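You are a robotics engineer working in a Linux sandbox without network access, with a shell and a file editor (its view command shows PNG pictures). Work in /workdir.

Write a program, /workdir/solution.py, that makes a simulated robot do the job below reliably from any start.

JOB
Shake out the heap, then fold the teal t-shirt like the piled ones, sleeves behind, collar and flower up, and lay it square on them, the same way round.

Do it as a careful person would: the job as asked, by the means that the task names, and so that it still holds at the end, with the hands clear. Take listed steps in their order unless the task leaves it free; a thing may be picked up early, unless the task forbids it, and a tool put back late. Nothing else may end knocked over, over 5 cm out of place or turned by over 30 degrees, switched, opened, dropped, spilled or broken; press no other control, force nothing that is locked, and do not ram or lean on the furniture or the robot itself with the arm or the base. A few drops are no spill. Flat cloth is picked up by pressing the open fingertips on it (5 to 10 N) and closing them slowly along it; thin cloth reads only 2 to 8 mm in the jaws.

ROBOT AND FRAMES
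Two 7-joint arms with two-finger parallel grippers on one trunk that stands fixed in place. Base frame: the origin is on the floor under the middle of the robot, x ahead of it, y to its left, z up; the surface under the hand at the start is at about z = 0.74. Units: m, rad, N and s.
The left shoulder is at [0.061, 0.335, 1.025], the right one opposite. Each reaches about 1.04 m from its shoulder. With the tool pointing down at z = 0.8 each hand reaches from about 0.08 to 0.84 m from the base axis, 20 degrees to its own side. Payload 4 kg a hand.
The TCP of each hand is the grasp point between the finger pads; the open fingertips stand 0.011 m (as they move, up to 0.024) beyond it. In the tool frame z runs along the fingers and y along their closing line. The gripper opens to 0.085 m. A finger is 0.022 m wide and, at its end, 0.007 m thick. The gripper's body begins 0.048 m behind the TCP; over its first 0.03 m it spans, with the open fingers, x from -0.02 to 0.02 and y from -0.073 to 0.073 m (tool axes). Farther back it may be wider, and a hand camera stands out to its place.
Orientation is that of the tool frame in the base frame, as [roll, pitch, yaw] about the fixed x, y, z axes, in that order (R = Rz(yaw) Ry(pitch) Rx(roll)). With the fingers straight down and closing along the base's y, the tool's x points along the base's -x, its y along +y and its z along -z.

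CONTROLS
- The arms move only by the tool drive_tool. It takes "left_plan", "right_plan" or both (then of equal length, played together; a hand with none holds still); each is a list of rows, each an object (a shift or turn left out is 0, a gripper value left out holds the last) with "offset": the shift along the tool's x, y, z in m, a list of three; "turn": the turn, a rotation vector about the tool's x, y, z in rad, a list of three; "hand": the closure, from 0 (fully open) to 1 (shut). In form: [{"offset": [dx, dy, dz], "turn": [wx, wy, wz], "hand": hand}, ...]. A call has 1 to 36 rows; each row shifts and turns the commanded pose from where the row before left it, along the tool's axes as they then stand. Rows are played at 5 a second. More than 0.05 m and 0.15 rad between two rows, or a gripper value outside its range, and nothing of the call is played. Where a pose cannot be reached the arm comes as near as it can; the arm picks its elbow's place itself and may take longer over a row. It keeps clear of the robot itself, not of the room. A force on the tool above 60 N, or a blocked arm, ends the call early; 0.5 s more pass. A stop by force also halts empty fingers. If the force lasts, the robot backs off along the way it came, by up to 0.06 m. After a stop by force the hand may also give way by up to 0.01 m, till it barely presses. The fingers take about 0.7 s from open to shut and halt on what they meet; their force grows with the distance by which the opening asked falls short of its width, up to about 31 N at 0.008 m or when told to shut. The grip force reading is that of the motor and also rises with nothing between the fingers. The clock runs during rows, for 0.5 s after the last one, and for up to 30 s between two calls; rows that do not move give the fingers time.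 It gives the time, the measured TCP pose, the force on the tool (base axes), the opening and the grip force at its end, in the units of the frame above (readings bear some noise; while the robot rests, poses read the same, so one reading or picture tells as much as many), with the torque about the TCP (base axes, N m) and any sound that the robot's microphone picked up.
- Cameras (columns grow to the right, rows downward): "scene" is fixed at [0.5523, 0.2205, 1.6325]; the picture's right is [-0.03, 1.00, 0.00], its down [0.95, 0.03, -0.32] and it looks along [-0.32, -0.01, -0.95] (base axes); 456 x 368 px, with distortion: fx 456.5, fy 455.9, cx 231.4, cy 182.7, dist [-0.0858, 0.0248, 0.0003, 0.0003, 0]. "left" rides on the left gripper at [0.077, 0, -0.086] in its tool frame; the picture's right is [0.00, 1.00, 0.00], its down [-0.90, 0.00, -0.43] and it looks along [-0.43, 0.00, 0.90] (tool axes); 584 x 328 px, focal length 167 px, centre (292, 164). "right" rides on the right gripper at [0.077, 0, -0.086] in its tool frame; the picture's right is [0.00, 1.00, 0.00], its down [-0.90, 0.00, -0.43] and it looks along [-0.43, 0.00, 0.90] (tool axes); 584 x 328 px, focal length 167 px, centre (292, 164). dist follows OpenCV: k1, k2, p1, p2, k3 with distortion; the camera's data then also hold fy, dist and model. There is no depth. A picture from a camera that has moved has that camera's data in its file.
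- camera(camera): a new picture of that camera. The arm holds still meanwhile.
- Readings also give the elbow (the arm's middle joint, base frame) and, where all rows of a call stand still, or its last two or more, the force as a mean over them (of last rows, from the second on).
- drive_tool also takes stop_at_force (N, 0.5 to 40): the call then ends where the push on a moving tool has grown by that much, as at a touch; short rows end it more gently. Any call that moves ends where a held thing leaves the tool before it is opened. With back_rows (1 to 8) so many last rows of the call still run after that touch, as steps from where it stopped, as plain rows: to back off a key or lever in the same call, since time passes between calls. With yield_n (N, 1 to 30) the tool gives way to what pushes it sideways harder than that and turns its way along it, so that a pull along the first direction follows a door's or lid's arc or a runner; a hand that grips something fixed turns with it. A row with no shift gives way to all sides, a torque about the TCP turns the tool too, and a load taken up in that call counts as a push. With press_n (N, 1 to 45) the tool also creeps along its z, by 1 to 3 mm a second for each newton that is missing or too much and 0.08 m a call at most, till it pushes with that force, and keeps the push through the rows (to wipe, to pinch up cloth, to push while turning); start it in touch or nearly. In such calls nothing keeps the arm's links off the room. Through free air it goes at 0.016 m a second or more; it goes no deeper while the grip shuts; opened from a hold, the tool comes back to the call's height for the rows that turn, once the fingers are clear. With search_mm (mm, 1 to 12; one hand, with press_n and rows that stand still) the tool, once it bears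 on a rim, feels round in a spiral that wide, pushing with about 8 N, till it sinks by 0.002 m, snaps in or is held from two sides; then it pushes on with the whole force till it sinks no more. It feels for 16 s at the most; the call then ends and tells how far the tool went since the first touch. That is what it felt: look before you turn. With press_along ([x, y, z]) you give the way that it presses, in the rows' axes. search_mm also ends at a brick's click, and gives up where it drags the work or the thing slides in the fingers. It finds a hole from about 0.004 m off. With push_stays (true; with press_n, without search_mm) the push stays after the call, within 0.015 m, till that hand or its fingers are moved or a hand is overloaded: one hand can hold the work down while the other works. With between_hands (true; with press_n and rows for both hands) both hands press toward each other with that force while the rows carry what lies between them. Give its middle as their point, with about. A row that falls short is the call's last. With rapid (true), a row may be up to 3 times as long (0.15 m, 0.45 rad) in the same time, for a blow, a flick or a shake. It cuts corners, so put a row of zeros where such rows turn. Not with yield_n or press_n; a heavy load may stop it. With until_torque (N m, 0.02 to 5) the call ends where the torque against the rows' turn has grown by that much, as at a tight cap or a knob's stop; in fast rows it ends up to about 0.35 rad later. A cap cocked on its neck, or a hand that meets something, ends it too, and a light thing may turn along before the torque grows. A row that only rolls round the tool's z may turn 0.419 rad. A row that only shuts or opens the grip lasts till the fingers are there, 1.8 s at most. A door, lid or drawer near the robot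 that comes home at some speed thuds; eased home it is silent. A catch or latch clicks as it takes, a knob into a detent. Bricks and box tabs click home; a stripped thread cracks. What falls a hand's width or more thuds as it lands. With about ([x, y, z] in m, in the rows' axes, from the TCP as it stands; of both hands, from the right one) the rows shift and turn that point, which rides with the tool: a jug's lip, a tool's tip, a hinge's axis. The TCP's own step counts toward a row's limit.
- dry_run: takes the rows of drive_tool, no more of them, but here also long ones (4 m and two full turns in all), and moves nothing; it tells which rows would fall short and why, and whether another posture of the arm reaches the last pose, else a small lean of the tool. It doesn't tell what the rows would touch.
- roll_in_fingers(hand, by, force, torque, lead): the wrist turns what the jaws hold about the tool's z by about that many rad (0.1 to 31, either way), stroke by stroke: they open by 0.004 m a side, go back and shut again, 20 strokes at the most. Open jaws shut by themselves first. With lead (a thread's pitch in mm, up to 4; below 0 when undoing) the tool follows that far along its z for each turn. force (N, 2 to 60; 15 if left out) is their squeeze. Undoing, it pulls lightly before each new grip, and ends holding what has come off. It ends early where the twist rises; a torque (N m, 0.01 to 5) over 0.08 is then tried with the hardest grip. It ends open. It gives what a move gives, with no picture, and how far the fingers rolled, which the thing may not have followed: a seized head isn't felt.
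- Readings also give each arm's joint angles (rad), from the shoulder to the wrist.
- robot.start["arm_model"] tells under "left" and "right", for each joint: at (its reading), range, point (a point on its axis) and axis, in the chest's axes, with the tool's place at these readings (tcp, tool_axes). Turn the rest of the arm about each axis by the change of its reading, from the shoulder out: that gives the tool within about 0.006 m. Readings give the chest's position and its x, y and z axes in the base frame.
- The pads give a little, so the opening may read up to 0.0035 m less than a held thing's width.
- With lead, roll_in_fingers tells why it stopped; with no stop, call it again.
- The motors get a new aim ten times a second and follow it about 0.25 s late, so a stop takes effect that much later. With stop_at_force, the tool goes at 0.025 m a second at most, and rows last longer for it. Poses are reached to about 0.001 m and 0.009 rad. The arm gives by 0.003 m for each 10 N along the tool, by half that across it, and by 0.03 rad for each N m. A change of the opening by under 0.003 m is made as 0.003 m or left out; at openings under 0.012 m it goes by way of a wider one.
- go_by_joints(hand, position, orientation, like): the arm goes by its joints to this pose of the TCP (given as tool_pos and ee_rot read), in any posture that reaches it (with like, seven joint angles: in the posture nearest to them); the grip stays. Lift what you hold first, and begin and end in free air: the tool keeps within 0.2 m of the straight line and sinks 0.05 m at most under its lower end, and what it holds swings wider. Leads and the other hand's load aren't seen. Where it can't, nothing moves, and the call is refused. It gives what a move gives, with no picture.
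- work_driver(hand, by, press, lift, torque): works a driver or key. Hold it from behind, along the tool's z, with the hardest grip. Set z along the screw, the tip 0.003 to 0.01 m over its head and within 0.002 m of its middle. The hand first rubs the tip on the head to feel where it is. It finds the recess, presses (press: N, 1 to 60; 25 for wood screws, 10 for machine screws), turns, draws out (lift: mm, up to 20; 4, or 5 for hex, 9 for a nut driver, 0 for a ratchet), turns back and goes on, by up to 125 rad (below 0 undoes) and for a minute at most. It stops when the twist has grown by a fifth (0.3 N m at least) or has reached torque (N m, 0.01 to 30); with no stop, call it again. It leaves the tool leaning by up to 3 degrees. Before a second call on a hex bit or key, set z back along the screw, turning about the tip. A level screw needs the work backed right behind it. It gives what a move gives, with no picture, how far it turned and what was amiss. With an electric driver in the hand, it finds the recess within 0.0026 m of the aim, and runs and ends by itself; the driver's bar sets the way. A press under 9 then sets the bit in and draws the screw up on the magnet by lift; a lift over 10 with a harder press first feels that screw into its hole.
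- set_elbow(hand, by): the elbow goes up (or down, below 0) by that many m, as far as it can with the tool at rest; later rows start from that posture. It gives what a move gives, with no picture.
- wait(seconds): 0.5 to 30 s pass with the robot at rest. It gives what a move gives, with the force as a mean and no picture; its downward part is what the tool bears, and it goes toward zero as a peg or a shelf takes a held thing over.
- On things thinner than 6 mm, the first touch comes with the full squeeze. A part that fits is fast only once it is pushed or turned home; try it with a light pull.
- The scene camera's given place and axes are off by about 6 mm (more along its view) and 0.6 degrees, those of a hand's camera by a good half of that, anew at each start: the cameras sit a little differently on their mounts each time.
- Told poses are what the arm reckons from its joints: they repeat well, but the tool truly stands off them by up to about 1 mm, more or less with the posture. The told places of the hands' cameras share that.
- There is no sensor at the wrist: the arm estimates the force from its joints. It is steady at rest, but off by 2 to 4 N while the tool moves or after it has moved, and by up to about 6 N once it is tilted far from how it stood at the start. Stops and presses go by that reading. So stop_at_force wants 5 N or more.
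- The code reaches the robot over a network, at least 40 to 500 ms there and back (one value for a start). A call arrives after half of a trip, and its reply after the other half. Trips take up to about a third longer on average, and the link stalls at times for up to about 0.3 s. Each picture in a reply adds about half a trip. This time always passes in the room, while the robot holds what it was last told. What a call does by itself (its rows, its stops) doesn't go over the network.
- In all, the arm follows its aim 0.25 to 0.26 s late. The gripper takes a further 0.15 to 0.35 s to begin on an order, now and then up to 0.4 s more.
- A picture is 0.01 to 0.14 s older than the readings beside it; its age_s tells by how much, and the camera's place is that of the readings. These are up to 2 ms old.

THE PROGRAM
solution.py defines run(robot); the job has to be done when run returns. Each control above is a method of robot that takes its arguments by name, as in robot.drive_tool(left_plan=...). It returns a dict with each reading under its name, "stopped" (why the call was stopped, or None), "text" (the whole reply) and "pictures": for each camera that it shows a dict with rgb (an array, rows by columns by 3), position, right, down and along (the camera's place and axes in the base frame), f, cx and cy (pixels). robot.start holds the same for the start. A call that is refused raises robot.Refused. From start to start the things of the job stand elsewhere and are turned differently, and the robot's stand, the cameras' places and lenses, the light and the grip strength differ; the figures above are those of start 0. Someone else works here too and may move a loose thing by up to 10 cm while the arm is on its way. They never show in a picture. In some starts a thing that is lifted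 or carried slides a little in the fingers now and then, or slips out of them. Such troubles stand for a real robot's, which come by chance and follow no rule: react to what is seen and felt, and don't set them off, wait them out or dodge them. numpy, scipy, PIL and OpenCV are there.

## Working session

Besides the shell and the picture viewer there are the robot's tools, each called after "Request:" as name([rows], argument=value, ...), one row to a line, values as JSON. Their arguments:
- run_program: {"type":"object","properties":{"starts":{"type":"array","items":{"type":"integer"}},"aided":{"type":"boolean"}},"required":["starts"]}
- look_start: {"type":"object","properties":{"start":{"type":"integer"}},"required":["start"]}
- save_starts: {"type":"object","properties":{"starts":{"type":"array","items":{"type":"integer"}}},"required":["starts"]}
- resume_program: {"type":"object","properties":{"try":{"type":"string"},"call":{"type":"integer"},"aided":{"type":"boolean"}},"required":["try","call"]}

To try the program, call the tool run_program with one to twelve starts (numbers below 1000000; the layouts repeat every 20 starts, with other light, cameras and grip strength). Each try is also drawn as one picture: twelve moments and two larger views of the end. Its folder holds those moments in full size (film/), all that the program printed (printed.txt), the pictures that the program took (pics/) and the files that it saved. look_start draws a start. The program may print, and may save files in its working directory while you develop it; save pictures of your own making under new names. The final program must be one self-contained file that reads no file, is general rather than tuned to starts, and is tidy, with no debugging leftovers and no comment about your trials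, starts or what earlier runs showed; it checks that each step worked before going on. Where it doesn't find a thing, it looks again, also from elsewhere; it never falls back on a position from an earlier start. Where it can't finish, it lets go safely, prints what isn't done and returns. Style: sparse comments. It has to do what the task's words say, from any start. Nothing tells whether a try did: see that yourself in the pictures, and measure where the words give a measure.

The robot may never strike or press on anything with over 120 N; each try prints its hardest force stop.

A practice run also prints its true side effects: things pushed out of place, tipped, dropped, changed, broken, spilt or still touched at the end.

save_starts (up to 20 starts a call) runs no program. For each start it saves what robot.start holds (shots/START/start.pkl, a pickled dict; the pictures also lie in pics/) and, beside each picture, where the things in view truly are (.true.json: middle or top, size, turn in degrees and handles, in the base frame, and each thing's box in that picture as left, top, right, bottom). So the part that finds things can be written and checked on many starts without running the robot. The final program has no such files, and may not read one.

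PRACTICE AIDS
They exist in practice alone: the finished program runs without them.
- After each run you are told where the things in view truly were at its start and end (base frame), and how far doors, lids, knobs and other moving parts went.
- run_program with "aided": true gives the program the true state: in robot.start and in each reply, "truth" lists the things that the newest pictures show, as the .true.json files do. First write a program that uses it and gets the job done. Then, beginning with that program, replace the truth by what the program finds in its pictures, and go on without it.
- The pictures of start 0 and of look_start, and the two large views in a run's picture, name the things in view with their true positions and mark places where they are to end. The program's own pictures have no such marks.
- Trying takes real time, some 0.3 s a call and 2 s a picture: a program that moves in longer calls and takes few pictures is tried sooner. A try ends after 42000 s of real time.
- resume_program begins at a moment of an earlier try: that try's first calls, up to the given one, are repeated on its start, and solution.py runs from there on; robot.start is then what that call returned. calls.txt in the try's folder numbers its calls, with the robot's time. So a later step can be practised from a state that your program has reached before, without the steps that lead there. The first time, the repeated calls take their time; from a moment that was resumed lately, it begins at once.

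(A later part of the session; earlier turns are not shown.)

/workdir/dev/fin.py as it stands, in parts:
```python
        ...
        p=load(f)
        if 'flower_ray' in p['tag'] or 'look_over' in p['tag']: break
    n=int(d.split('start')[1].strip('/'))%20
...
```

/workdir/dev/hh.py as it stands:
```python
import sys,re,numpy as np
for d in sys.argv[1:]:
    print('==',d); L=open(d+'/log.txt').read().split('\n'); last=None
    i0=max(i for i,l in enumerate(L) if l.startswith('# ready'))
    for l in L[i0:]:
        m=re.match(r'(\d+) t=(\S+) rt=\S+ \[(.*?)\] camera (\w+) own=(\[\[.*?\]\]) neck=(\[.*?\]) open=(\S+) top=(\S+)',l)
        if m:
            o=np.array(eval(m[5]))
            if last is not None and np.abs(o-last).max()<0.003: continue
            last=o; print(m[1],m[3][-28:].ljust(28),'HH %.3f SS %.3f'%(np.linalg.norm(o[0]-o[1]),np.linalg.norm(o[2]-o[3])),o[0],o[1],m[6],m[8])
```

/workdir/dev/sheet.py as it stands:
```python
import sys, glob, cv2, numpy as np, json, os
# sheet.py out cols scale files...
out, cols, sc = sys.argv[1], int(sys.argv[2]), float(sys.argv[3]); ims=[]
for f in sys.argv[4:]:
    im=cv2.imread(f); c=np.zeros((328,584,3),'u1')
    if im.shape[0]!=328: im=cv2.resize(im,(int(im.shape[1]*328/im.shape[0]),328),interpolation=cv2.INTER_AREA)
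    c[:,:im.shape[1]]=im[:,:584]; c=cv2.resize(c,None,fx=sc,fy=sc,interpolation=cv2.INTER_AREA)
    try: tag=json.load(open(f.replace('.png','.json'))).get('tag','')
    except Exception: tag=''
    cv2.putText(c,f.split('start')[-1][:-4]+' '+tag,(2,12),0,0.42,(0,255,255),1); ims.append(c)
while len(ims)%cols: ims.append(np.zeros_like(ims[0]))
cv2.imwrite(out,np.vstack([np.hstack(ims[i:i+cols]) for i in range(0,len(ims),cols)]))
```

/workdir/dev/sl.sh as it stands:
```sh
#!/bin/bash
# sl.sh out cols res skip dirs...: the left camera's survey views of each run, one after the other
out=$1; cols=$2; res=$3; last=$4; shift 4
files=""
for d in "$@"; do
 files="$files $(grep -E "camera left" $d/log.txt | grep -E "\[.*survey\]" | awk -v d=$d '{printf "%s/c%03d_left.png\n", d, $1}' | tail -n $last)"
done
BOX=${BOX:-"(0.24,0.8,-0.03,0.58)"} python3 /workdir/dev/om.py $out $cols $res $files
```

Request:
run_program(starts=[110,111,115,116,117,118], aided=true)

```text
start 110: the program ran to its end; ended at 315 s after 161 calls; force stops 0; side effects: none; picture: runs/011_start110/film.png
truly, at the start (base frame, m): teal t-shirt middle [0.435, 0.313, 0.775], its own corners (two of the hem, then the upper outer ends) [[0.428, 0.269, 0.741], [0.408, 0.319, 0.742], [0.426, 0.428, 0.741], [0.493, 0.273, 0.741]], the middle of its top edge [0.436, 0.342, 0.797], 18% lying open; folded teal t-shirt middle [0.446, -0.183, 0.78], turned -95.0 degrees; folded teal t-shirt middle [0.443, -0.196, 0.759], turned -98.0 degrees; pile board middle [0.444, -0.188, 0.744], turned -96.0 degrees
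truly, at the end (base frame, m): teal t-shirt middle [0.449, 0.154, 0.777], its own corners (two of the hem, then the upper outer ends) [[0.484, 0.176, 0.742], [0.494, 0.153, 0.741], [0.5, 0.176, 0.778], [0.479, 0.152, 0.802]], the middle of its top edge [0.547, 0.17, 0.754], 17% lying open; folded teal t-shirt middle [0.445, -0.183, 0.78], turned -95.0 degrees; folded teal t-shirt middle [0.443, -0.196, 0.759], turned -98.0 degrees; pile board middle [0.444, -0.188, 0.744], turned -96.0 degrees
truly, parts that move: stock room door turns from 0 (shut) to 100 (open) degrees: 92 at the start, 92 to 92 on the way, 92 at the end; stock room door lever turns from 0 (shut) to 40 (open) degrees: -0 at the start, -0 to -0 on the way, -0 at the end
end: None

start 111: the program ran to its end; ended at 314 s after 155 calls; force stops 0; side effects: none; picture: runs/011_start111/film.png
truly, at the start (base frame, m): teal t-shirt middle [0.435, 0.313, 0.775], its own corners (two of the hem, then the upper outer ends) [[0.428, 0.269, 0.741], [0.408, 0.319, 0.742], [0.426, 0.428, 0.741], [0.493, 0.273, 0.741]], the middle of its top edge [0.436, 0.342, 0.797], 18% lying open; folded teal t-shirt middle [0.42, -0.208, 0.78], turned -91.0 degrees; folded teal t-shirt middle [0.419, -0.218, 0.759], turned -93.0 degrees; pile board middle [0.419, -0.213, 0.744], turned -92.0 degrees
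truly, at the end (base frame, m): teal t-shirt middle [0.408, -0.2, 0.805], its own corners (two of the hem, then the upper outer ends) [[0.479, -0.142, 0.805], [0.484, -0.263, 0.792], [0.474, -0.214, 0.805], [0.441, -0.152, 0.805]], the middle of its top edge [0.531, -0.214, 0.792], 29% lying open; folded teal t-shirt middle [0.42, -0.208, 0.78], turned -91.0 degrees; folded teal t-shirt middle [0.419, -0.218, 0.759], turned -93.0 degrees; pile board middle [0.419, -0.213, 0.744], turned -92.0 degrees
truly, parts that move: stock room door turns from 0 (shut) to 100 (open) degrees: 92 at the start, 92 to 92 on the way, 92 at the end; stock room door lever turns from 0 (shut) to 40 (open) degrees: -0 at the start, -0 to -0 on the way, -0 at the end
end: None

start 115: the program ran to its end; ended at 326 s after 178 calls; force stops 0; side effects: none; picture: runs/011_start115/film.png
truly, at the start (base frame, m): teal t-shirt middle [0.435, 0.313, 0.775], its own corners (two of the hem, then the upper outer ends) [[0.428, 0.269, 0.741], [0.408, 0.319, 0.742], [0.426, 0.428, 0.741], [0.493, 0.273, 0.741]], the middle of its top edge [0.436, 0.342, 0.797], 18% lying open; folded teal t-shirt middle [0.439, -0.164, 0.78], turned -87.0 degrees; folded teal t-shirt middle [0.44, -0.171, 0.759], turned -89.0 degrees; pile board middle [0.438, -0.169, 0.744], turned -88.0 degrees
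truly, at the end (base frame, m): teal t-shirt middle [0.462, 0.166, 0.779], its own corners (two of the hem, then the upper outer ends) [[0.487, 0.226, 0.742], [0.481, 0.125, 0.742], [0.495, 0.197, 0.785], [0.439, 0.243, 0.745]], the middle of its top edge [0.565, 0.137, 0.75], 17% lying open; folded teal t-shirt middle [0.439, -0.164, 0.78], turned -87.0 degrees; folded teal t-shirt middle [0.44, -0.171, 0.759], turned -89.0 degrees; pile board middle [0.438, -0.169, 0.744], turned -88.0 degrees
truly, parts that move: stock room door turns from 0 (shut) to 100 (open) degrees: 92 at the start, 92 to 92 on the way, 92 at the end; stock room door lever turns from 0 (shut) to 40 (open) degrees: -0 at the start, -0 to -0 on the way, -0 at the end
end: None

start 116: the program ran to its end; ended at 273 s after 137 calls; force stops 0; side effects: none; picture: runs/011_start116/film.png
truly, at the start (base frame, m): teal t-shirt middle [0.438, 0.335, 0.772], its own corners (two of the hem, then the upper outer ends) [[0.359, 0.331, 0.741], [0.431, 0.34, 0.741], [0.487, 0.237, 0.741], [0.383, 0.412, 0.741]], the middle of its top edge [0.522, 0.313, 0.745], 20% lying open; folded teal t-shirt middle [0.43, -0.159, 0.78], turned -96.0 degrees; folded teal t-shirt middle [0.427, -0.173, 0.759], turned -99.0 degrees; pile board middle [0.428, -0.164, 0.744], turned -97.0 degrees
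truly, at the end (base frame, m): teal t-shirt middle [0.414, -0.14, 0.805], its own corners (two of the hem, then the upper outer ends) [[0.489, -0.084, 0.796], [0.474, -0.21, 0.802], [0.472, -0.147, 0.792], [0.484, -0.121, 0.802]], the middle of its top edge [0.532, -0.166, 0.792], 29% lying open; folded teal t-shirt middle [0.43, -0.159, 0.78], turned -96.0 degrees; folded teal t-shirt middle [0.427, -0.173, 0.759], turned -99.0 degrees; pile board middle [0.428, -0.164, 0.744], turned -97.0 degrees
truly, parts that move: stock room door turns from 0 (shut) to 100 (open) degrees: 92 at the start, 92 to 92 on the way, 92 at the end; stock room door lever turns from 0 (shut) to 40 (open) degrees: -0 at the start, -0 to -0 on the way, -0 at the end
end: None

start 117: the program ran to its end; ended at 337 s after 162 calls; force stops 0; side effects: none; picture: runs/011_start117/film.png
truly, at the start (base frame, m): teal t-shirt middle [0.438, 0.335, 0.772], its own corners (two of the hem, then the upper outer ends) [[0.359, 0.331, 0.741], [0.431, 0.34, 0.741], [0.487, 0.237, 0.741], [0.383, 0.412, 0.741]], the middle of its top edge [0.522, 0.313, 0.745], 20% lying open; folded teal t-shirt middle [0.433, -0.221, 0.78], turned -83.0 degrees; folded teal t-shirt middle [0.435, -0.225, 0.759], turned -86.0 degrees; pile board middle [0.432, -0.226, 0.744], turned -85.0 degrees
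truly, at the end (base frame, m): teal t-shirt middle [0.45, 0.158, 0.778], its own corners (two of the hem, then the upper outer ends) [[0.464, 0.19, 0.743], [0.484, 0.126, 0.742], [0.508, 0.163, 0.795], [0.533, 0.144, 0.79]], the middle of its top edge [0.554, 0.124, 0.745], 17% lying open; folded teal t-shirt middle [0.433, -0.221, 0.78], turned -83.0 degrees; folded teal t-shirt middle [0.435, -0.225, 0.759], turned -86.0 degrees; pile board middle [0.432, -0.226, 0.744], turned -85.0 degrees
truly, parts that move: stock room door turns from 0 (shut) to 100 (open) degrees: 92 at the start, 92 to 92 on the way, 92 at the end; stock room door lever turns from 0 (shut) to 40 (open) degrees: -0 at the start, -0 to -0 on the way, -0 at the end
end: None

start 118: the program ran to its end; ended at 283 s after 136 calls; force stops 0; side effects: none; picture: runs/011_start118/film.png
truly, at the start (base frame, m): teal t-shirt middle [0.435, 0.339, 0.775], its own corners (two of the hem, then the upper outer ends) [[0.442, 0.383, 0.741], [0.462, 0.333, 0.742], [0.445, 0.223, 0.741], [0.377, 0.379, 0.741]], the middle of its top edge [0.434, 0.309, 0.797], 18% lying open; folded teal t-shirt middle [0.422, -0.186, 0.78], turned -92.0 degrees; folded teal t-shirt middle [0.42, -0.197, 0.759], turned -95.0 degrees; pile board middle [0.42, -0.19, 0.744], turned -94.0 degrees
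truly, at the end (base frame, m): teal t-shirt middle [0.411, -0.179, 0.804], its own corners (two of the hem, then the upper outer ends) [[0.507, -0.142, 0.796], [0.487, -0.228, 0.793], [0.457, -0.18, 0.797], [0.479, -0.161, 0.804]], the middle of its top edge [0.527, -0.169, 0.792], 28% lying open; folded teal t-shirt middle [0.421, -0.186, 0.78], turned -92.0 degrees; folded teal t-shirt middle [0.42, -0.197, 0.759], turned -95.0 degrees; pile board middle [0.42, -0.19, 0.744], turned -94.0 degrees
truly, parts that move: stock room door turns from 0 (shut) to 100 (open) degrees: 92 at the start, 92 to 92 on the way, 92 at the end; stock room door lever turns from 0 (shut) to 40 (open) degrees: -0 at the start, -0 to -0 on the way, -0 at the end
end: None
```

```bash
cd /workdir; for s in 110 111 115 116 117 118; do echo == $s $(tail -5 runs/011_start$s/log.txt | grep -o 'rt=[0-9]*' | tail -1); grep -E '^# (body|hem|setback|ready|folded|placed|check|pile \[|FETCH)' runs/011_start$s/log.txt | cut -c1-170; done
sed -i "s/if 'flower_ray' in p\['tag'\] or 'look_over' in p\['tag'\]: break/if 'check_pile' in p['tag']: break/" dev/fin.py; python3 dev/fin.py /tmp/fin.png runs/011_start{110,111,115,116,117,118}
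```

```text
== 110 rt=5977
# pile [0.441, -0.184] -5.494 0.225 0.189 0.043
# body 0.898 0.148 0.2 315.608 [0.362, 0.372]
# body 0.852 0.436 0.255 356.59 [0.258, 0.24]
# body 0.979 0.319 0.326 179.23 [0.588, 0.222]
# hem face up left near
# body 0.974 0.321 0.428 93.934 [0.534, 0.039]
# ready? 0.428 0.315 0.013
# folded 0.968 0.247 0.43 93.938 [0.514, 0.039] [0.241, 0.243, 0.246, 0.247, 0.248, 0.247, 0.248, 0.25, 0.304, 0.325, 0.344, 0.301, 0.249]
# folded 0.955 0.171 0.429 94.321 [0.538, 0.041] [0.169, 0.171, 0.173, 0.175, 0.174, 0.174, 0.176, 0.175, 0.173, 0.176, 0.177, 0.175, 0.165]
# folded 0.949 0.174 0.226 91.115 [0.52, 0.229] [0.174, 0.174, 0.172, 0.172, 0.172, 0.164]
# pile [0.442, -0.183] -6.041 0.225 0.188 0.043
# placed -0.119 0.116 -0.083 0.101 0.007 0.01 0.012 0.012
# FETCH TEST None
== 111 rt=5975
# pile [0.419, -0.204] -0.83 0.225 0.189 0.046
# body 0.885 0.148 0.201 315.398 [0.362, 0.374]
# body 0.907 0.302 0.414 117.026 [0.402, 0.042]
# body 0.972 0.303 0.417 85.981 [0.411, -0.025]
# ready? 0.417 0.299 0.008
# hem face down left far
# body 0.973 0.315 0.433 98.54 [0.524, 0.006]
# ready? 0.433 0.31 0.011
# hem face down left far
# body 0.981 0.319 0.433 97.165 [0.542, 0.009]
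# ready? 0.433 0.316 0.004
# folded 0.968 0.236 0.427 97.236 [0.522, 0.008] [0.233, 0.235, 0.239, 0.241, 0.239, 0.24, 0.244, 0.24, 0.257, 0.269, 0.281, 0.282, 0.236]
# folded 0.95 0.174 0.427 97.434 [0.54, 0.01] [0.169, 0.174, 0.176, 0.178, 0.179, 0.18, 0.177, 0.18, 0.18, 0.182, 0.181, 0.182, 0.184]
# folded 0.957 0.181 0.225 95.153 [0.512, 0.199] [0.182, 0.179, 0.182, 0.186, 0.185, 0.184]
# pile [0.42, -0.204] -0.847 0.224 0.188 0.046
# placed -0.113 0.115 -0.091 0.097 0.003 0.004 0.019 -0.002
== 115 rt=5840
# pile [0.44, -0.161] 2.114 0.224 0.189 0.044
# body 0.885 0.148 0.198 314.93 [0.363, 0.365]
# body 0.843 0.33 0.4 115.627 [0.415, 0.075]
# body 0.855 0.316 0.244 180.204 [0.584, 0.16]
# body 0.985 0.322 0.322 171.591 [0.581, 0.211]
# hem face up left near
# body 0.976 0.319 0.417 95.977 [0.536, 0.023]
# ready? 0.417 0.315 0.01
# folded 0.977 0.238 0.412 96.799 [0.516, 0.022] [0.237, 0.239, 0.24, 0.241, 0.24, 0.241, 0.24, 0.242, 0.281, 0.281, 0.289, 0.288, 0.19]
# folded 0.944 0.167 0.411 97.712 [0.546, 0.024] [0.165, 0.167, 0.169, 0.172, 0.173, 0.176, 0.177, 0.182, 0.179, 0.18, 0.183, 0.178, 0.173]
# folded 0.96 0.177 0.231 94.523 [0.517, 0.193] [0.175, 0.179, 0.179, 0.179, 0.179, 0.177, 0.169]
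# pile [0.439, -0.16] 2.015 0.224 0.187 0.044
# placed -0.115 0.13 -0.094 0.121 0.028 0.028 0.036 -0.0
# check failed the shirt lies askew on the pile
# FETCH TEST None
== 116 rt=5522
# pile [0.425, -0.155] -5.519 0.224 0.188 0.041
# body 0.873 0.15 0.218 305.543 [0.384, 0.411]
# body 0.851 0.455 0.294 14.084 [0.27, 0.255]
# body 0.98 0.318 0.316 187.236 [0.573, 0.266]
# hem face up left near
# body 0.988 0.313 0.421 87.751 [0.534, 0.046]
# ready? 0.421 0.311 0.004
# folded 0.967 0.247 0.417 89.213 [0.516, 0.051] [0.242, 0.246, 0.25, 0.25, 0.252, 0.254, 0.256, 0.256, 0.304, 0.326, 0.34, 0.278, 0.22]
# folded 0.954 0.174 0.423 87.249 [0.541, 0.047] [0.169, 0.173, 0.175, 0.175, 0.18, 0.183, 0.185, 0.183, 0.183, 0.183, 0.186, 0.183, 0.181]
# folded 0.964 0.185 0.218 86.524 [0.554, 0.227] [0.185, 0.183, 0.183, 0.186, 0.185, 0.185]
# pile [0.427, -0.151] -7.905 0.227 0.189 0.041
# placed -0.116 0.105 -0.086 0.104 0.01 0.001 0.015 0.011
== 117 rt=5965
# pile [0.432, -0.222] 7.196 0.225 0.19 0.048
# body 0.874 0.15 0.221 126.348 [0.503, 0.25]
# body 0.864 0.421 0.284 359.033 [0.277, 0.295]
# body 0.973 0.317 0.312 179.449 [0.577, 0.252]
# hem face up left near
# body 0.99 0.321 0.435 92.533 [0.537, 0.039]
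# ready? 0.435 0.314 0.008
# folded 0.977 0.247 0.429 93.069 [0.52, 0.039] [0.243, 0.243, 0.247, 0.249, 0.253, 0.251, 0.249, 0.249, 0.294, 0.311, 0.325, 0.259, 0.224]
# folded 0.957 0.173 0.424 90.659 [0.539, 0.036] [0.172, 0.174, 0.176, 0.176, 0.176, 0.176, 0.176, 0.18, 0.18, 0.18, 0.184, 0.19, 0.192]
# folded 0.959 0.185 0.225 90.397 [0.535, 0.223] [0.182, 0.184, 0.188, 0.184, 0.188, 0.19]
# pile [0.433, -0.22] 5.904 0.225 0.189 0.048
# placed -0.117 0.123 -0.103 0.113 0.018 0.027 0.016 -0.001
# check failed the shirt lies askew on the pile
# FETCH TEST None
== 118 rt=5436
# pile [0.424, -0.183] -0.128 0.226 0.188 0.043
# body 0.885 0.15 0.208 137.419 [0.508, 0.281]
# body 0.841 0.384 0.313 217.953 [0.476, 0.359]
# body 0.977 0.32 0.32 186.344 [0.583, 0.246]
# hem face up left near
# body 0.984 0.318 0.44 90.488 [0.538, 0.03]
# ready? 0.44 0.314 0.004
# folded 0.973 0.233 0.433 90.07 [0.512, 0.035] [0.232, 0.232, 0.234, 0.236, 0.232, 0.234, 0.238, 0.238, 0.294, 0.312, 0.324, 0.29, 0.24]
# folded 0.931 0.168 0.433 91.616 [0.535, 0.034] [0.162, 0.166, 0.17, 0.172, 0.178, 0.18, 0.184, 0.182, 0.182, 0.182, 0.186, 0.184, 0.184]
# folded 0.968 0.186 0.215 91.541 [0.533, 0.234] [0.186, 0.186, 0.186, 0.188, 0.186, 0.192]
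# pile [0.423, -0.184] -0.13 0.224 0.186 0.043
# placed -0.107 0.111 -0.09 0.102 0.009 0.006 0.007 0.014
```

View /tmp/fin.png

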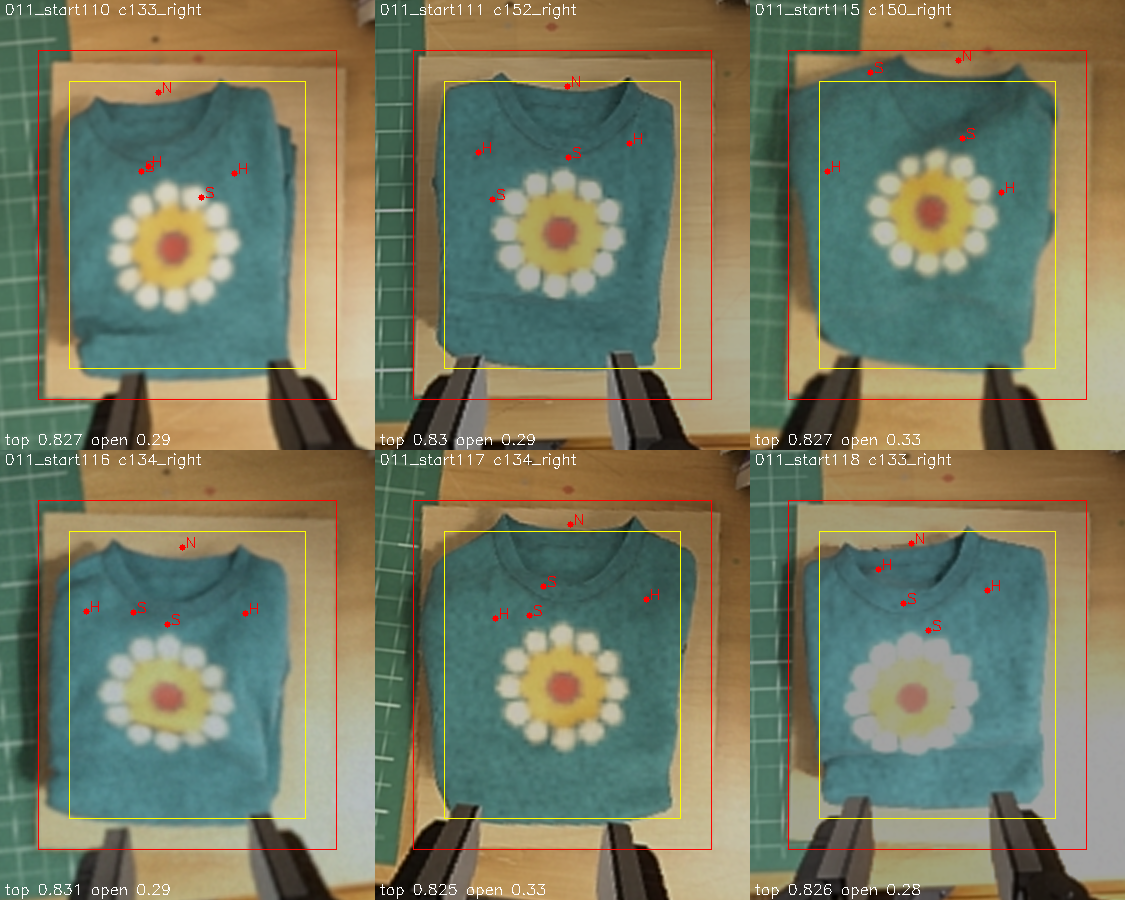

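```bash
cd /workdir && BOX="(0.27,0.8,-0.03,0.52)" dev/sl.sh /tmp/a.png 6 0.002 40 runs/011_start110 >/dev/null; files=""; for s in 110 111 115 116 117 118; do d=runs/011_start$s; files="$files $(sed '/FETCH TEST/,$d' $d/log.txt | grep -E "camera left" | grep -E "\[.*survey\]" | awk -v d=$d '{printf "%s/c%03d_left.png\n", d, $1}' | tail -n 4)"; done; BOX="(0.28,0.8,-0.03,0.52)" python3 dev/om.py /tmp/a.png 4 0.0018 $files; python3 dev/hh.py runs/011_start{115,117} | cut -c1-150
```

```text
== runs/011_start115
89 fold_side/pinch/drift        HH 0.296 SS 0.364 [0.691 0.06  0.758] [0.395 0.045 0.766] [0.487, 0.432, 0.742] 0.773
92 fold/fold_side/pinch         HH 0.275 SS 0.360 [0.676 0.064 0.759] [0.404 0.023 0.762] [0.502, 0.438, 0.744] 0.772
95 fold/fold_side/fold_over     HH 0.175 SS 0.216 [0.576 0.052 0.776] [0.404 0.023 0.762] [0.499, 0.436, 0.741] 0.783
101 fold/folded/survey           HH 0.154 SS 0.194 [0.555 0.051 0.748] [0.404 0.023 0.762] [0.499, 0.436, 0.742] 0.772
108 fold/fold_side/pinch         HH 0.136 SS 0.180 [0.543 0.048 0.749] [0.41  0.024 0.763] [0.489, 0.426, 0.742] 0.774
111 fold/fold_side/fold_over     HH 0.043 SS 0.044 [0.546 0.047 0.749] [0.515 0.035 0.777] [0.49, 0.426, 0.741] 0.79
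117 fold/folded/survey           HH 0.014 SS 0.040 [0.546 0.047 0.749] [0.536 0.04  0.755] [0.49, 0.426, 0.741] 0.778
123 fetch_test/fold/pinch        HH 0.025 SS 0.037 [0.55  0.032 0.747] [0.532 0.02  0.759] [0.494, 0.424, 0.743] 0.777
126 fetch_test/fold/fold_over    HH 0.033 SS 0.033 [0.508 0.336 0.771] [0.482 0.348 0.788] [0.496, 0.426, 0.743] 0.789
130 fold/folded/survey           HH 0.034 SS 0.034 [0.511 0.337 0.777] [0.491 0.365 0.775] [0.496, 0.426, 0.743] 0.787
139 fetch_test/place/pinch       HH 0.039 SS 0.037 [0.516 0.332 0.776] [0.485 0.356 0.772] [0.497, 0.422, 0.744] 0.784
142 fetch_test/place             HH 0.115 SS 0.071 [ 0.558 -0.086  0.878] [ 0.576 -0.199  0.883] [0.614, -0.167, 0.793] 1.061
143 fetch_test/place             HH 0.115 SS 0.076 [ 0.558 -0.086  0.878] [ 0.576 -0.199  0.883] [0.614, -0.167, 0.793] 1.061
145 fetch_test/place             HH 0.140 SS 0.095 [ 0.474 -0.074  0.805] [ 0.465 -0.214  0.799] [0.572, -0.174, 0.781] 0.826
150 ch_test/check_pile/look_over HH 0.140 SS 0.093 [ 0.477 -0.074  0.803] [ 0.468 -0.214  0.797] [0.571, -0.174, 0.775] 0.827
161 take_back/fetch/press_shut   HH 0.128 SS 0.081 [ 0.477 -0.076  0.805] [ 0.471 -0.204  0.799] [0.565, -0.173, 0.777] 0.83
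164 fetch_test/take_back/fetch   HH 0.139 SS 0.180 [ 0.439 -0.072  0.785] [ 0.438 -0.211  0.792] [0.543, -0.193, 1.002] 1.076
165 fetch_test/take_back/fetch   HH 0.140 SS 0.182 [ 0.436 -0.072  0.785] [ 0.431 -0.212  0.792] [0.539, -0.199, 1.002] 1.077
167 take_back/fetch/put_down     HH 0.085 SS 0.185 [0.516 0.223 0.87 ] [0.515 0.141 0.891] [0.62, 0.146, 1.135] 1.197
168 take_back/fetch/put_down     HH 0.081 SS 0.185 [0.514 0.228 0.871] [0.513 0.149 0.891] [0.62, 0.147, 1.135] 1.197
170 take_back/fetch/put_down     HH 0.101 SS 0.084 [0.487 0.226 0.742] [0.481 0.125 0.742] [0.549, 0.119, 0.771] 0.85
174 fetch_test/survey            HH 0.101 SS 0.083 [0.487 0.226 0.742] [0.481 0.125 0.742] [0.565, 0.137, 0.75] 0.847
== runs/011_start117
74 fold_side/pinch/drift        HH 0.311 SS 0.440 [0.685 0.058 0.757] [0.375 0.04  0.756] [0.51, 0.463, 0.744] 0.774
77 fold/fold_side/pinch         HH 0.280 SS 0.423 [0.673 0.056 0.757] [0.394 0.038 0.755] [0.523, 0.461, 0.748] 0.766
80 fold/fold_side/fold_over     HH 0.183 SS 0.215 [0.576 0.05  0.774] [0.394 0.038 0.755] [0.521, 0.463, 0.745] 0.78
86 fold/folded/survey           HH 0.168 SS 0.189 [0.562 0.049 0.757] [0.394 0.038 0.755] [0.521, 0.463, 0.745] 0.773
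92 fold/fold_side/pinch         HH 0.143 SS 0.166 [0.546 0.044 0.757] [0.403 0.044 0.757] [0.513, 0.455, 0.745] 0.773
95 fold/fold_side/fold_over     HH 0.053 SS 0.045 [0.544 0.044 0.757] [0.494 0.049 0.774] [0.515, 0.459, 0.744] 0.797
101 fold/folded/survey           HH 0.029 SS 0.065 [0.545 0.044 0.757] [0.516 0.044 0.753] [0.515, 0.459, 0.743] 0.775
107 fetch_test/fold/pinch        HH 0.045 SS 0.065 [0.554 0.026 0.757] [0.509 0.028 0.757] [0.52, 0.444, 0.742] 0.775
110 fetch_test/fold/fold_over    HH 0.050 SS 0.066 [0.552 0.388 0.785] [0.506 0.368 0.783] [0.52, 0.444, 0.742] 0.785
114 fold/folded/survey           HH 0.038 SS 0.066 [0.545 0.402 0.77 ] [0.512 0.408 0.752] [0.519, 0.444, 0.742] 0.785
123 fetch_test/place/pinch       HH 0.037 SS 0.067 [0.545 0.393 0.763] [0.51  0.399 0.754] [0.52, 0.44, 0.742] 0.786
126 fetch_test/place             HH 0.109 SS 0.036 [ 0.558 -0.167  0.868] [ 0.577 -0.274  0.855] [0.608, -0.212, 0.807] 1.056
129 fetch_test/place             HH 0.122 SS 0.025 [ 0.47  -0.162  0.799] [ 0.5   -0.28   0.797] [0.554, -0.213, 0.792] 0.825
145 take_back/fetch/press_shut   HH 0.117 SS 0.027 [ 0.472 -0.165  0.799] [ 0.501 -0.278  0.795] [0.553, -0.21, 0.792] 0.828
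148 fetch_test/take_back/fetch   HH 0.065 SS 0.031 [ 0.435 -0.191  0.792] [ 0.416 -0.253  0.792] [0.546, -0.217, 1.042] 1.084
151 take_back/fetch/put_down     HH 0.042 SS 0.030 [0.476 0.19  0.871] [0.505 0.161 0.882] [0.614, 0.153, 1.163] 1.199
152 take_back/fetch/put_down     HH 0.055 SS 0.030 [0.494 0.172 0.87 ] [0.537 0.143 0.887] [0.615, 0.154, 1.164] 1.199
154 take_back/fetch/put_down     HH 0.067 SS 0.031 [0.464 0.19  0.744] [0.486 0.127 0.745] [0.559, 0.139, 0.789] 0.851
158 fetch_test/survey            HH 0.067 SS 0.032 [0.464 0.19  0.743] [0.484 0.126 0.742] [0.554, 0.124, 0.745] 0.842
```

View /tmp/a.png

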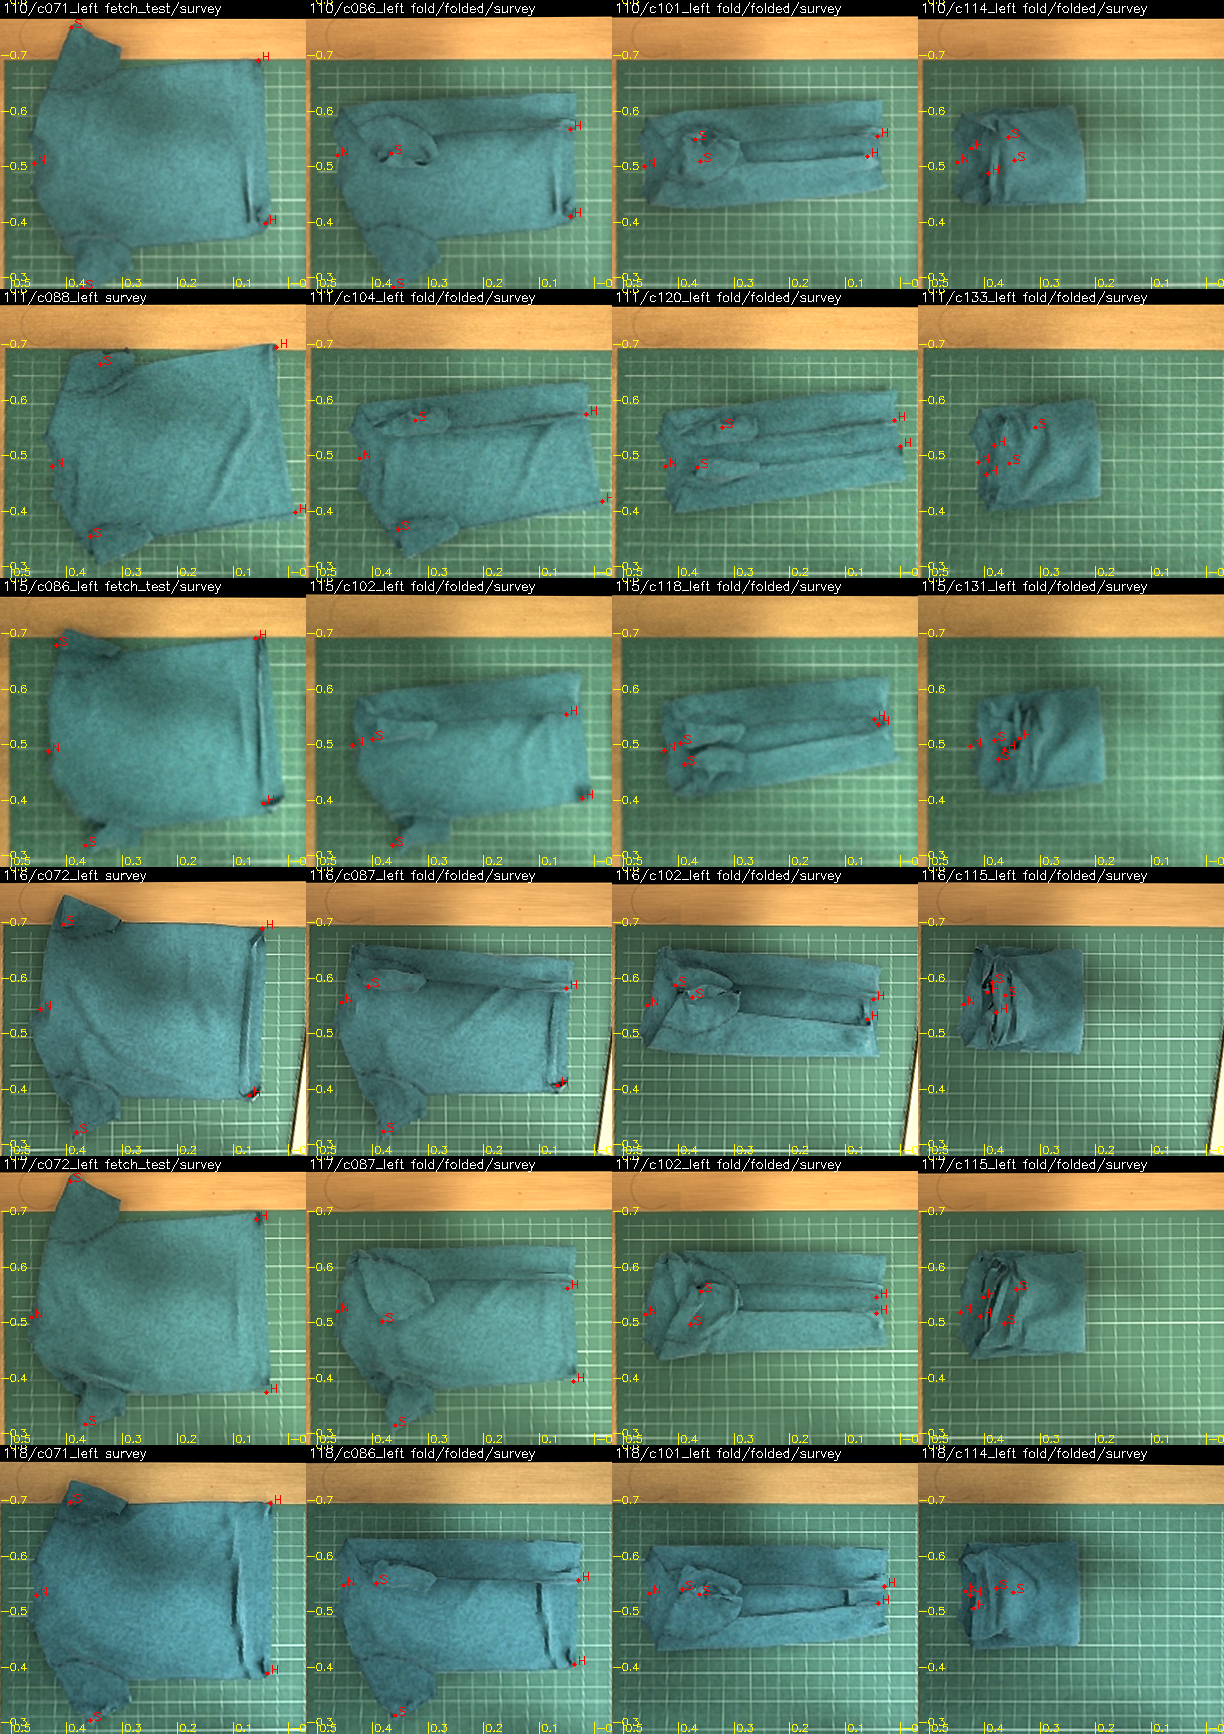

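```bash
cd /workdir && python3 dev/hh.py runs/011_start{110,116,118,111} | grep -E "==|place|check" | cut -c1-150; for s in 110 111 115 116 117 118; do echo == $s; grep -A2 -E "place(/pinch)?\] drive" runs/011_start$s/log.txt | grep -E "^ +[lr]" | cut -c1-100 | sed -n 3,8p; done
```

```text
== runs/011_start110
122 fetch_test/place/pinch       HH 0.053 SS 0.041 [0.535 0.41  0.764] [0.491 0.381 0.758] [0.514, 0.437, 0.742] 0.782
125 fetch_test/place             HH 0.054 SS 0.058 [ 0.57  -0.171  0.873] [ 0.572 -0.225  0.878] [0.608, -0.188, 0.821] 1.061
128 fetch_test/place             HH 0.069 SS 0.053 [ 0.494 -0.156  0.804] [ 0.483 -0.224  0.805] [0.554, -0.169, 0.792] 0.827
== runs/011_start116
123 place/pinch                  HH 0.054 SS 0.041 [0.585 0.376 0.79 ] [0.537 0.367 0.767] [0.557, 0.427, 0.742] 0.79
126 place                        HH 0.097 SS 0.025 [ 0.555 -0.113  0.861] [ 0.556 -0.21   0.867] [0.586, -0.181, 0.814] 1.052
127 place                        HH 0.097 SS 0.024 [ 0.552 -0.113  0.862] [ 0.554 -0.21   0.867] [0.582, -0.18, 0.814] 1.052
129 place                        HH 0.128 SS 0.030 [ 0.488 -0.083  0.795] [ 0.472 -0.21   0.804] [0.532, -0.166, 0.793] 0.828
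== runs/011_start118
122 place/pinch                  HH 0.036 SS 0.033 [0.537 0.415 0.744] [0.502 0.412 0.753] [0.538, 0.429, 0.742] 0.78
125 place                        HH 0.069 SS 0.028 [ 0.56  -0.16   0.838] [ 0.57  -0.227  0.851] [0.581, -0.179, 0.817] 1.049
126 place                        HH 0.069 SS 0.028 [ 0.558 -0.16   0.838] [ 0.567 -0.227  0.851] [0.578, -0.179, 0.817] 1.049
128 place                        HH 0.088 SS 0.030 [ 0.506 -0.142  0.798] [ 0.486 -0.228  0.794] [0.527, -0.169, 0.792] 0.827
== runs/011_start111
141 place/pinch                  HH 0.055 SS 0.081 [0.522 0.376 0.75 ] [0.468 0.385 0.757] [0.491, 0.405, 0.742] 0.78
144 place                        HH 0.109 SS 0.066 [ 0.572 -0.154  0.857] [ 0.551 -0.261  0.857] [0.587, -0.217, 0.818] 1.058
145 place                        HH 0.106 SS 0.065 [ 0.569 -0.154  0.857] [ 0.559 -0.26   0.857] [0.594, -0.219, 0.818] 1.058
147 place                        HH 0.122 SS 0.070 [ 0.477 -0.142  0.806] [ 0.484 -0.263  0.792] [0.531, -0.214, 0.792] 0.828
== 110
      l p=[0.589, 0.253, 0.876] err=[-1, 1, 0],0.01 F=[1.6, 3.0, -1.8] w=0.0464 g=0.0 q=[0.1, 0.8, -
      r p=[0.45, 0.232, 0.877] err=[0, -1, 1],0.00 F=[-1.3, -0.2, -2.9] w=0.046 g=0.0 q=[1.0, 0.9, -
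      l p=[0.59, 0.253, 0.774] err=[0, 2, 1],0.01 F=[1.7, 1.9, 3.3] w=0.0092 g=18.4 q=[0.1, 1.0, -0.
      r p=[0.448, 0.235, 0.774] err=[0, -1, 0],0.00 F=[-1.0, -1.1, -0.3] w=0.0072 g=9.6 q=[1.0, 1.1,
      l p=[0.6, -0.126, 1.058] err=[0, 1, -1],0.00 F=[1.4, 2.0, -0.2] w=0.008 g=16.8 q=[0.6, 0.8, 0.
      r p=[0.586, -0.269, 1.059] err=[0, 1, 0],0.00 F=[-1.6, -0.3, -3.5] w=0.0072 g=8.6 q=[-0.2, 0.5
== 111
      l p=[0.586, 0.213, 0.877] err=[2, 1, 1],0.00 F=[-1.1, -0.5, -0.2] w=0.0405 g=0.0 q=[0.2, 0.8, 
      r p=[0.437, 0.203, 0.88] err=[0, 0, 3],0.01 F=[0.2, -0.5, -1.7] w=0.0399 g=0.0 q=[1.0, 0.9, 0.
      l p=[0.584, 0.211, 0.775] err=[2, 0, 2],0.01 F=[0.3, 1.2, 2.2] w=0.0065 g=10.1 q=[0.2, 1.0, -0
      r p=[0.436, 0.207, 0.775] err=[-1, 1, 2],0.01 F=[1.0, -0.4, 0.5] w=0.0065 g=17.9 q=[1.1, 1.0, 
      l p=[0.575, -0.133, 1.06] err=[2, 1, 0],0.01 F=[-1.1, 1.3, -0.5] w=0.0044 g=26.0 q=[0.6, 0.8, 
      r p=[0.571, -0.28, 1.06] err=[0, -1, 0],0.01 F=[0.4, 1.4, -0.3] w=0.006 g=16.4 q=[-0.2, 0.5, -
== 115
      l p=[0.588, 0.206, 0.878] err=[0, 1, 1],0.00 F=[-1.8, -3.0, -1.0] w=0.04 g=0.1 q=[0.2, 0.9, -0
      r p=[0.446, 0.194, 0.878] err=[1, 0, 2],0.01 F=[-0.6, -0.1, -3.0] w=0.0403 g=0.0 q=[1.0, 0.9, 
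      l p=[0.588, 0.205, 0.774] err=[0, 0, 1],0.01 F=[-3.4, -2.7, 0.0] w=0.0032 g=23.0 q=[0.2, 1.0, 
      r p=[0.443, 0.206, 0.775] err=[1, 0, 2],0.01 F=[1.4, -0.7, 0.0] w=0.0068 g=13.0 q=[1.1, 1.0, 0
      l p=[0.589, -0.082, 1.066] err=[0, 1, 2],0.01 F=[-3.3, 0.7, -1.3] w=0.0029 g=23.1 q=[0.6, 0.8,
      r p=[0.594, -0.228, 1.065] err=[0, -1, 0],0.01 F=[-0.7, 1.8, -1.0] w=0.005 g=22.5 q=[-0.1, 0.6
== 116
      l p=[0.632, 0.241, 0.877] err=[1, 1, 1],0.01 F=[-0.4, -1.7, -0.5] w=0.0462 g=0.1 q=[0.1, 1.0, 
      r p=[0.48, 0.239, 0.876] err=[1, -1, 0],0.01 F=[-0.3, 0.6, 0.1] w=0.0459 g=0.1 q=[1.0, 1.0, 0.
      l p=[0.63, 0.239, 0.776] err=[2, 2, 2],0.01 F=[-1.0, -0.5, 2.1] w=0.0081 g=25.8 q=[0.1, 1.1, -
      r p=[0.474, 0.241, 0.773] err=[1, -1, 0],0.01 F=[-1.0, 2.7, 0.2] w=0.0085 g=10.0 q=[1.0, 1.1, 
      l p=[0.589, -0.094, 1.049] err=[0, 1, -1],0.01 F=[-1.5, -1.7, -0.3] w=0.0078 g=24.3 q=[0.5, 0.
      r p=[0.567, -0.248, 1.05] err=[-1, 1, 0],0.01 F=[-0.6, 0.0, -0.7] w=0.0078 g=8.7 q=[-0.2, 0.5,
== 117
      l p=[0.61, 0.234, 0.876] err=[-1, -1, 0],0.01 F=[-0.4, -0.6, 0.3] w=0.0405 g=0.1 q=[0.1, 0.9, 
      r p=[0.459, 0.228, 0.876] err=[0, 0, 0],0.01 F=[-0.4, 1.4, 0.2] w=0.0401 g=0.0 q=[1.0, 1.0, 0.
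      l p=[0.608, 0.232, 0.773] err=[-1, -1, 0],0.01 F=[-0.7, -1.4, 3.5] w=0.0044 g=31.6 q=[0.1, 1.0
      r p=[0.45, 0.231, 0.774] err=[0, 0, 1],0.00 F=[1.1, 0.4, 2.5] w=0.0047 g=21.1 q=[1.1, 1.1, 0.0
      l p=[0.577, -0.124, 1.062] err=[0, 1, -1],0.01 F=[-1.8, -1.6, -0.6] w=0.004 g=31.6 q=[0.6, 0.8
      r p=[0.593, -0.283, 1.063] err=[0, 1, 0],0.01 F=[-0.7, 1.3, -0.9] w=0.004 g=31.9 q=[-0.2, 0.6,
== 118
      l p=[0.61, 0.248, 0.876] err=[0, 0, 0],0.01 F=[0.8, -0.2, 0.5] w=0.0464 g=0.1 q=[0.1, 0.9, -0.
      r p=[0.456, 0.245, 0.877] err=[0, 0, 1],0.01 F=[0.9, -0.6, 1.0] w=0.0464 g=0.0 q=[1.1, 1.0, 0.
      l p=[0.606, 0.245, 0.774] err=[-1, 1, 1],0.01 F=[0.2, -0.1, 4.4] w=0.0072 g=17.4 q=[0.1, 1.0, 
      r p=[0.459, 0.245, 0.775] err=[1, -1, 2],0.01 F=[0.9, 0.4, 2.3] w=0.0072 g=20.7 q=[1.1, 1.1, 0
      l p=[0.573, -0.11, 1.046] err=[-2, 0, -2],0.01 F=[0.9, 0.0, -0.9] w=0.0064 g=16.5 q=[0.6, 0.9,
      r p=[0.575, -0.26, 1.048] err=[0, -1, -1],0.01 F=[-1.2, 0.6, 1.5] w=0.0068 g=18.7 q=[-0.2, 0.5
```

```bash
cd /workdir && files=""; for s in 110 116 115 117; do d=runs/011_start$s; files="$files $(grep -E "camera" $d/log.txt | grep -E "place(/pinch)?\]" | awk -v d=$d '{for(i=1;i<=NF;i++) if($i=="camera") printf "%s/c%03d_%s.png\n", d, $1, $(i+1)}' | sed -n '2,4p;6p')"; done; python3 dev/sheet.py /tmp/a.png 4 0.8 $files
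```

```text
(no output)
```

View /tmp/a.png

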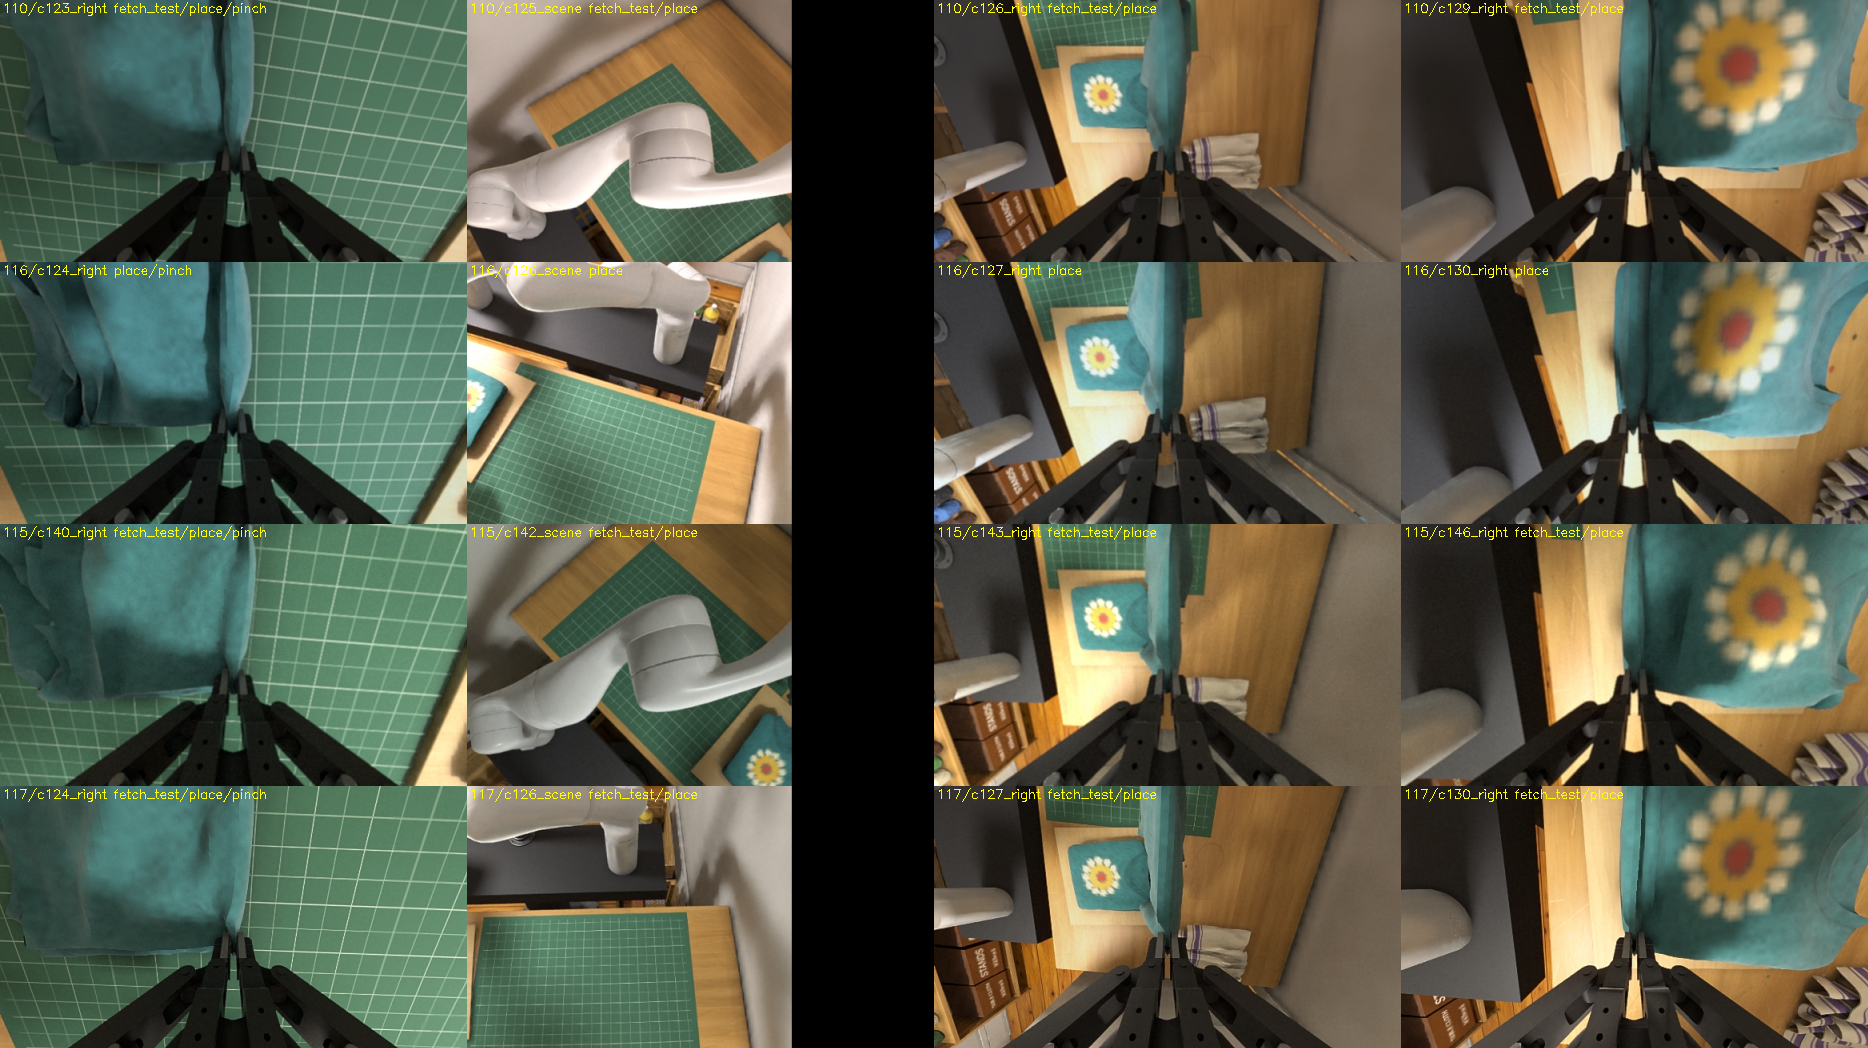

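```bash
cd /workdir && ls runs/011_start118/film; python3 -c "
from PIL import Image
for f in __import__('glob').glob('runs/011_start118/film/*'): print(f, Image.open(f).size)
print(Image.open('runs/011_start118/film.png').size)"
```

```text
00_0s.png
01_23s.png
02_45s.png
03_69s.png
04_93s.png
05_109s.png
06_132s.png
07_156s.png
08_185s.png
09_227s.png
10_257s.png
11_283s.png
runs/011_start118/film/02_45s.png (640, 400)
runs/011_start118/film/06_132s.png (640, 400)
runs/011_start118/film/03_69s.png (640, 400)
runs/011_start118/film/09_227s.png (640, 400)
runs/011_start118/film/10_257s.png (640, 400)
runs/011_start118/film/00_0s.png (640, 400)
runs/011_start118/film/11_283s.png (640, 400)
runs/011_start118/film/01_23s.png (640, 400)
runs/011_start118/film/04_93s.png (640, 400)
runs/011_start118/film/07_156s.png (640, 400)
runs/011_start118/film/05_109s.png (640, 400)
runs/011_start118/film/08_185s.png (640, 400)
(1280, 1000)
```

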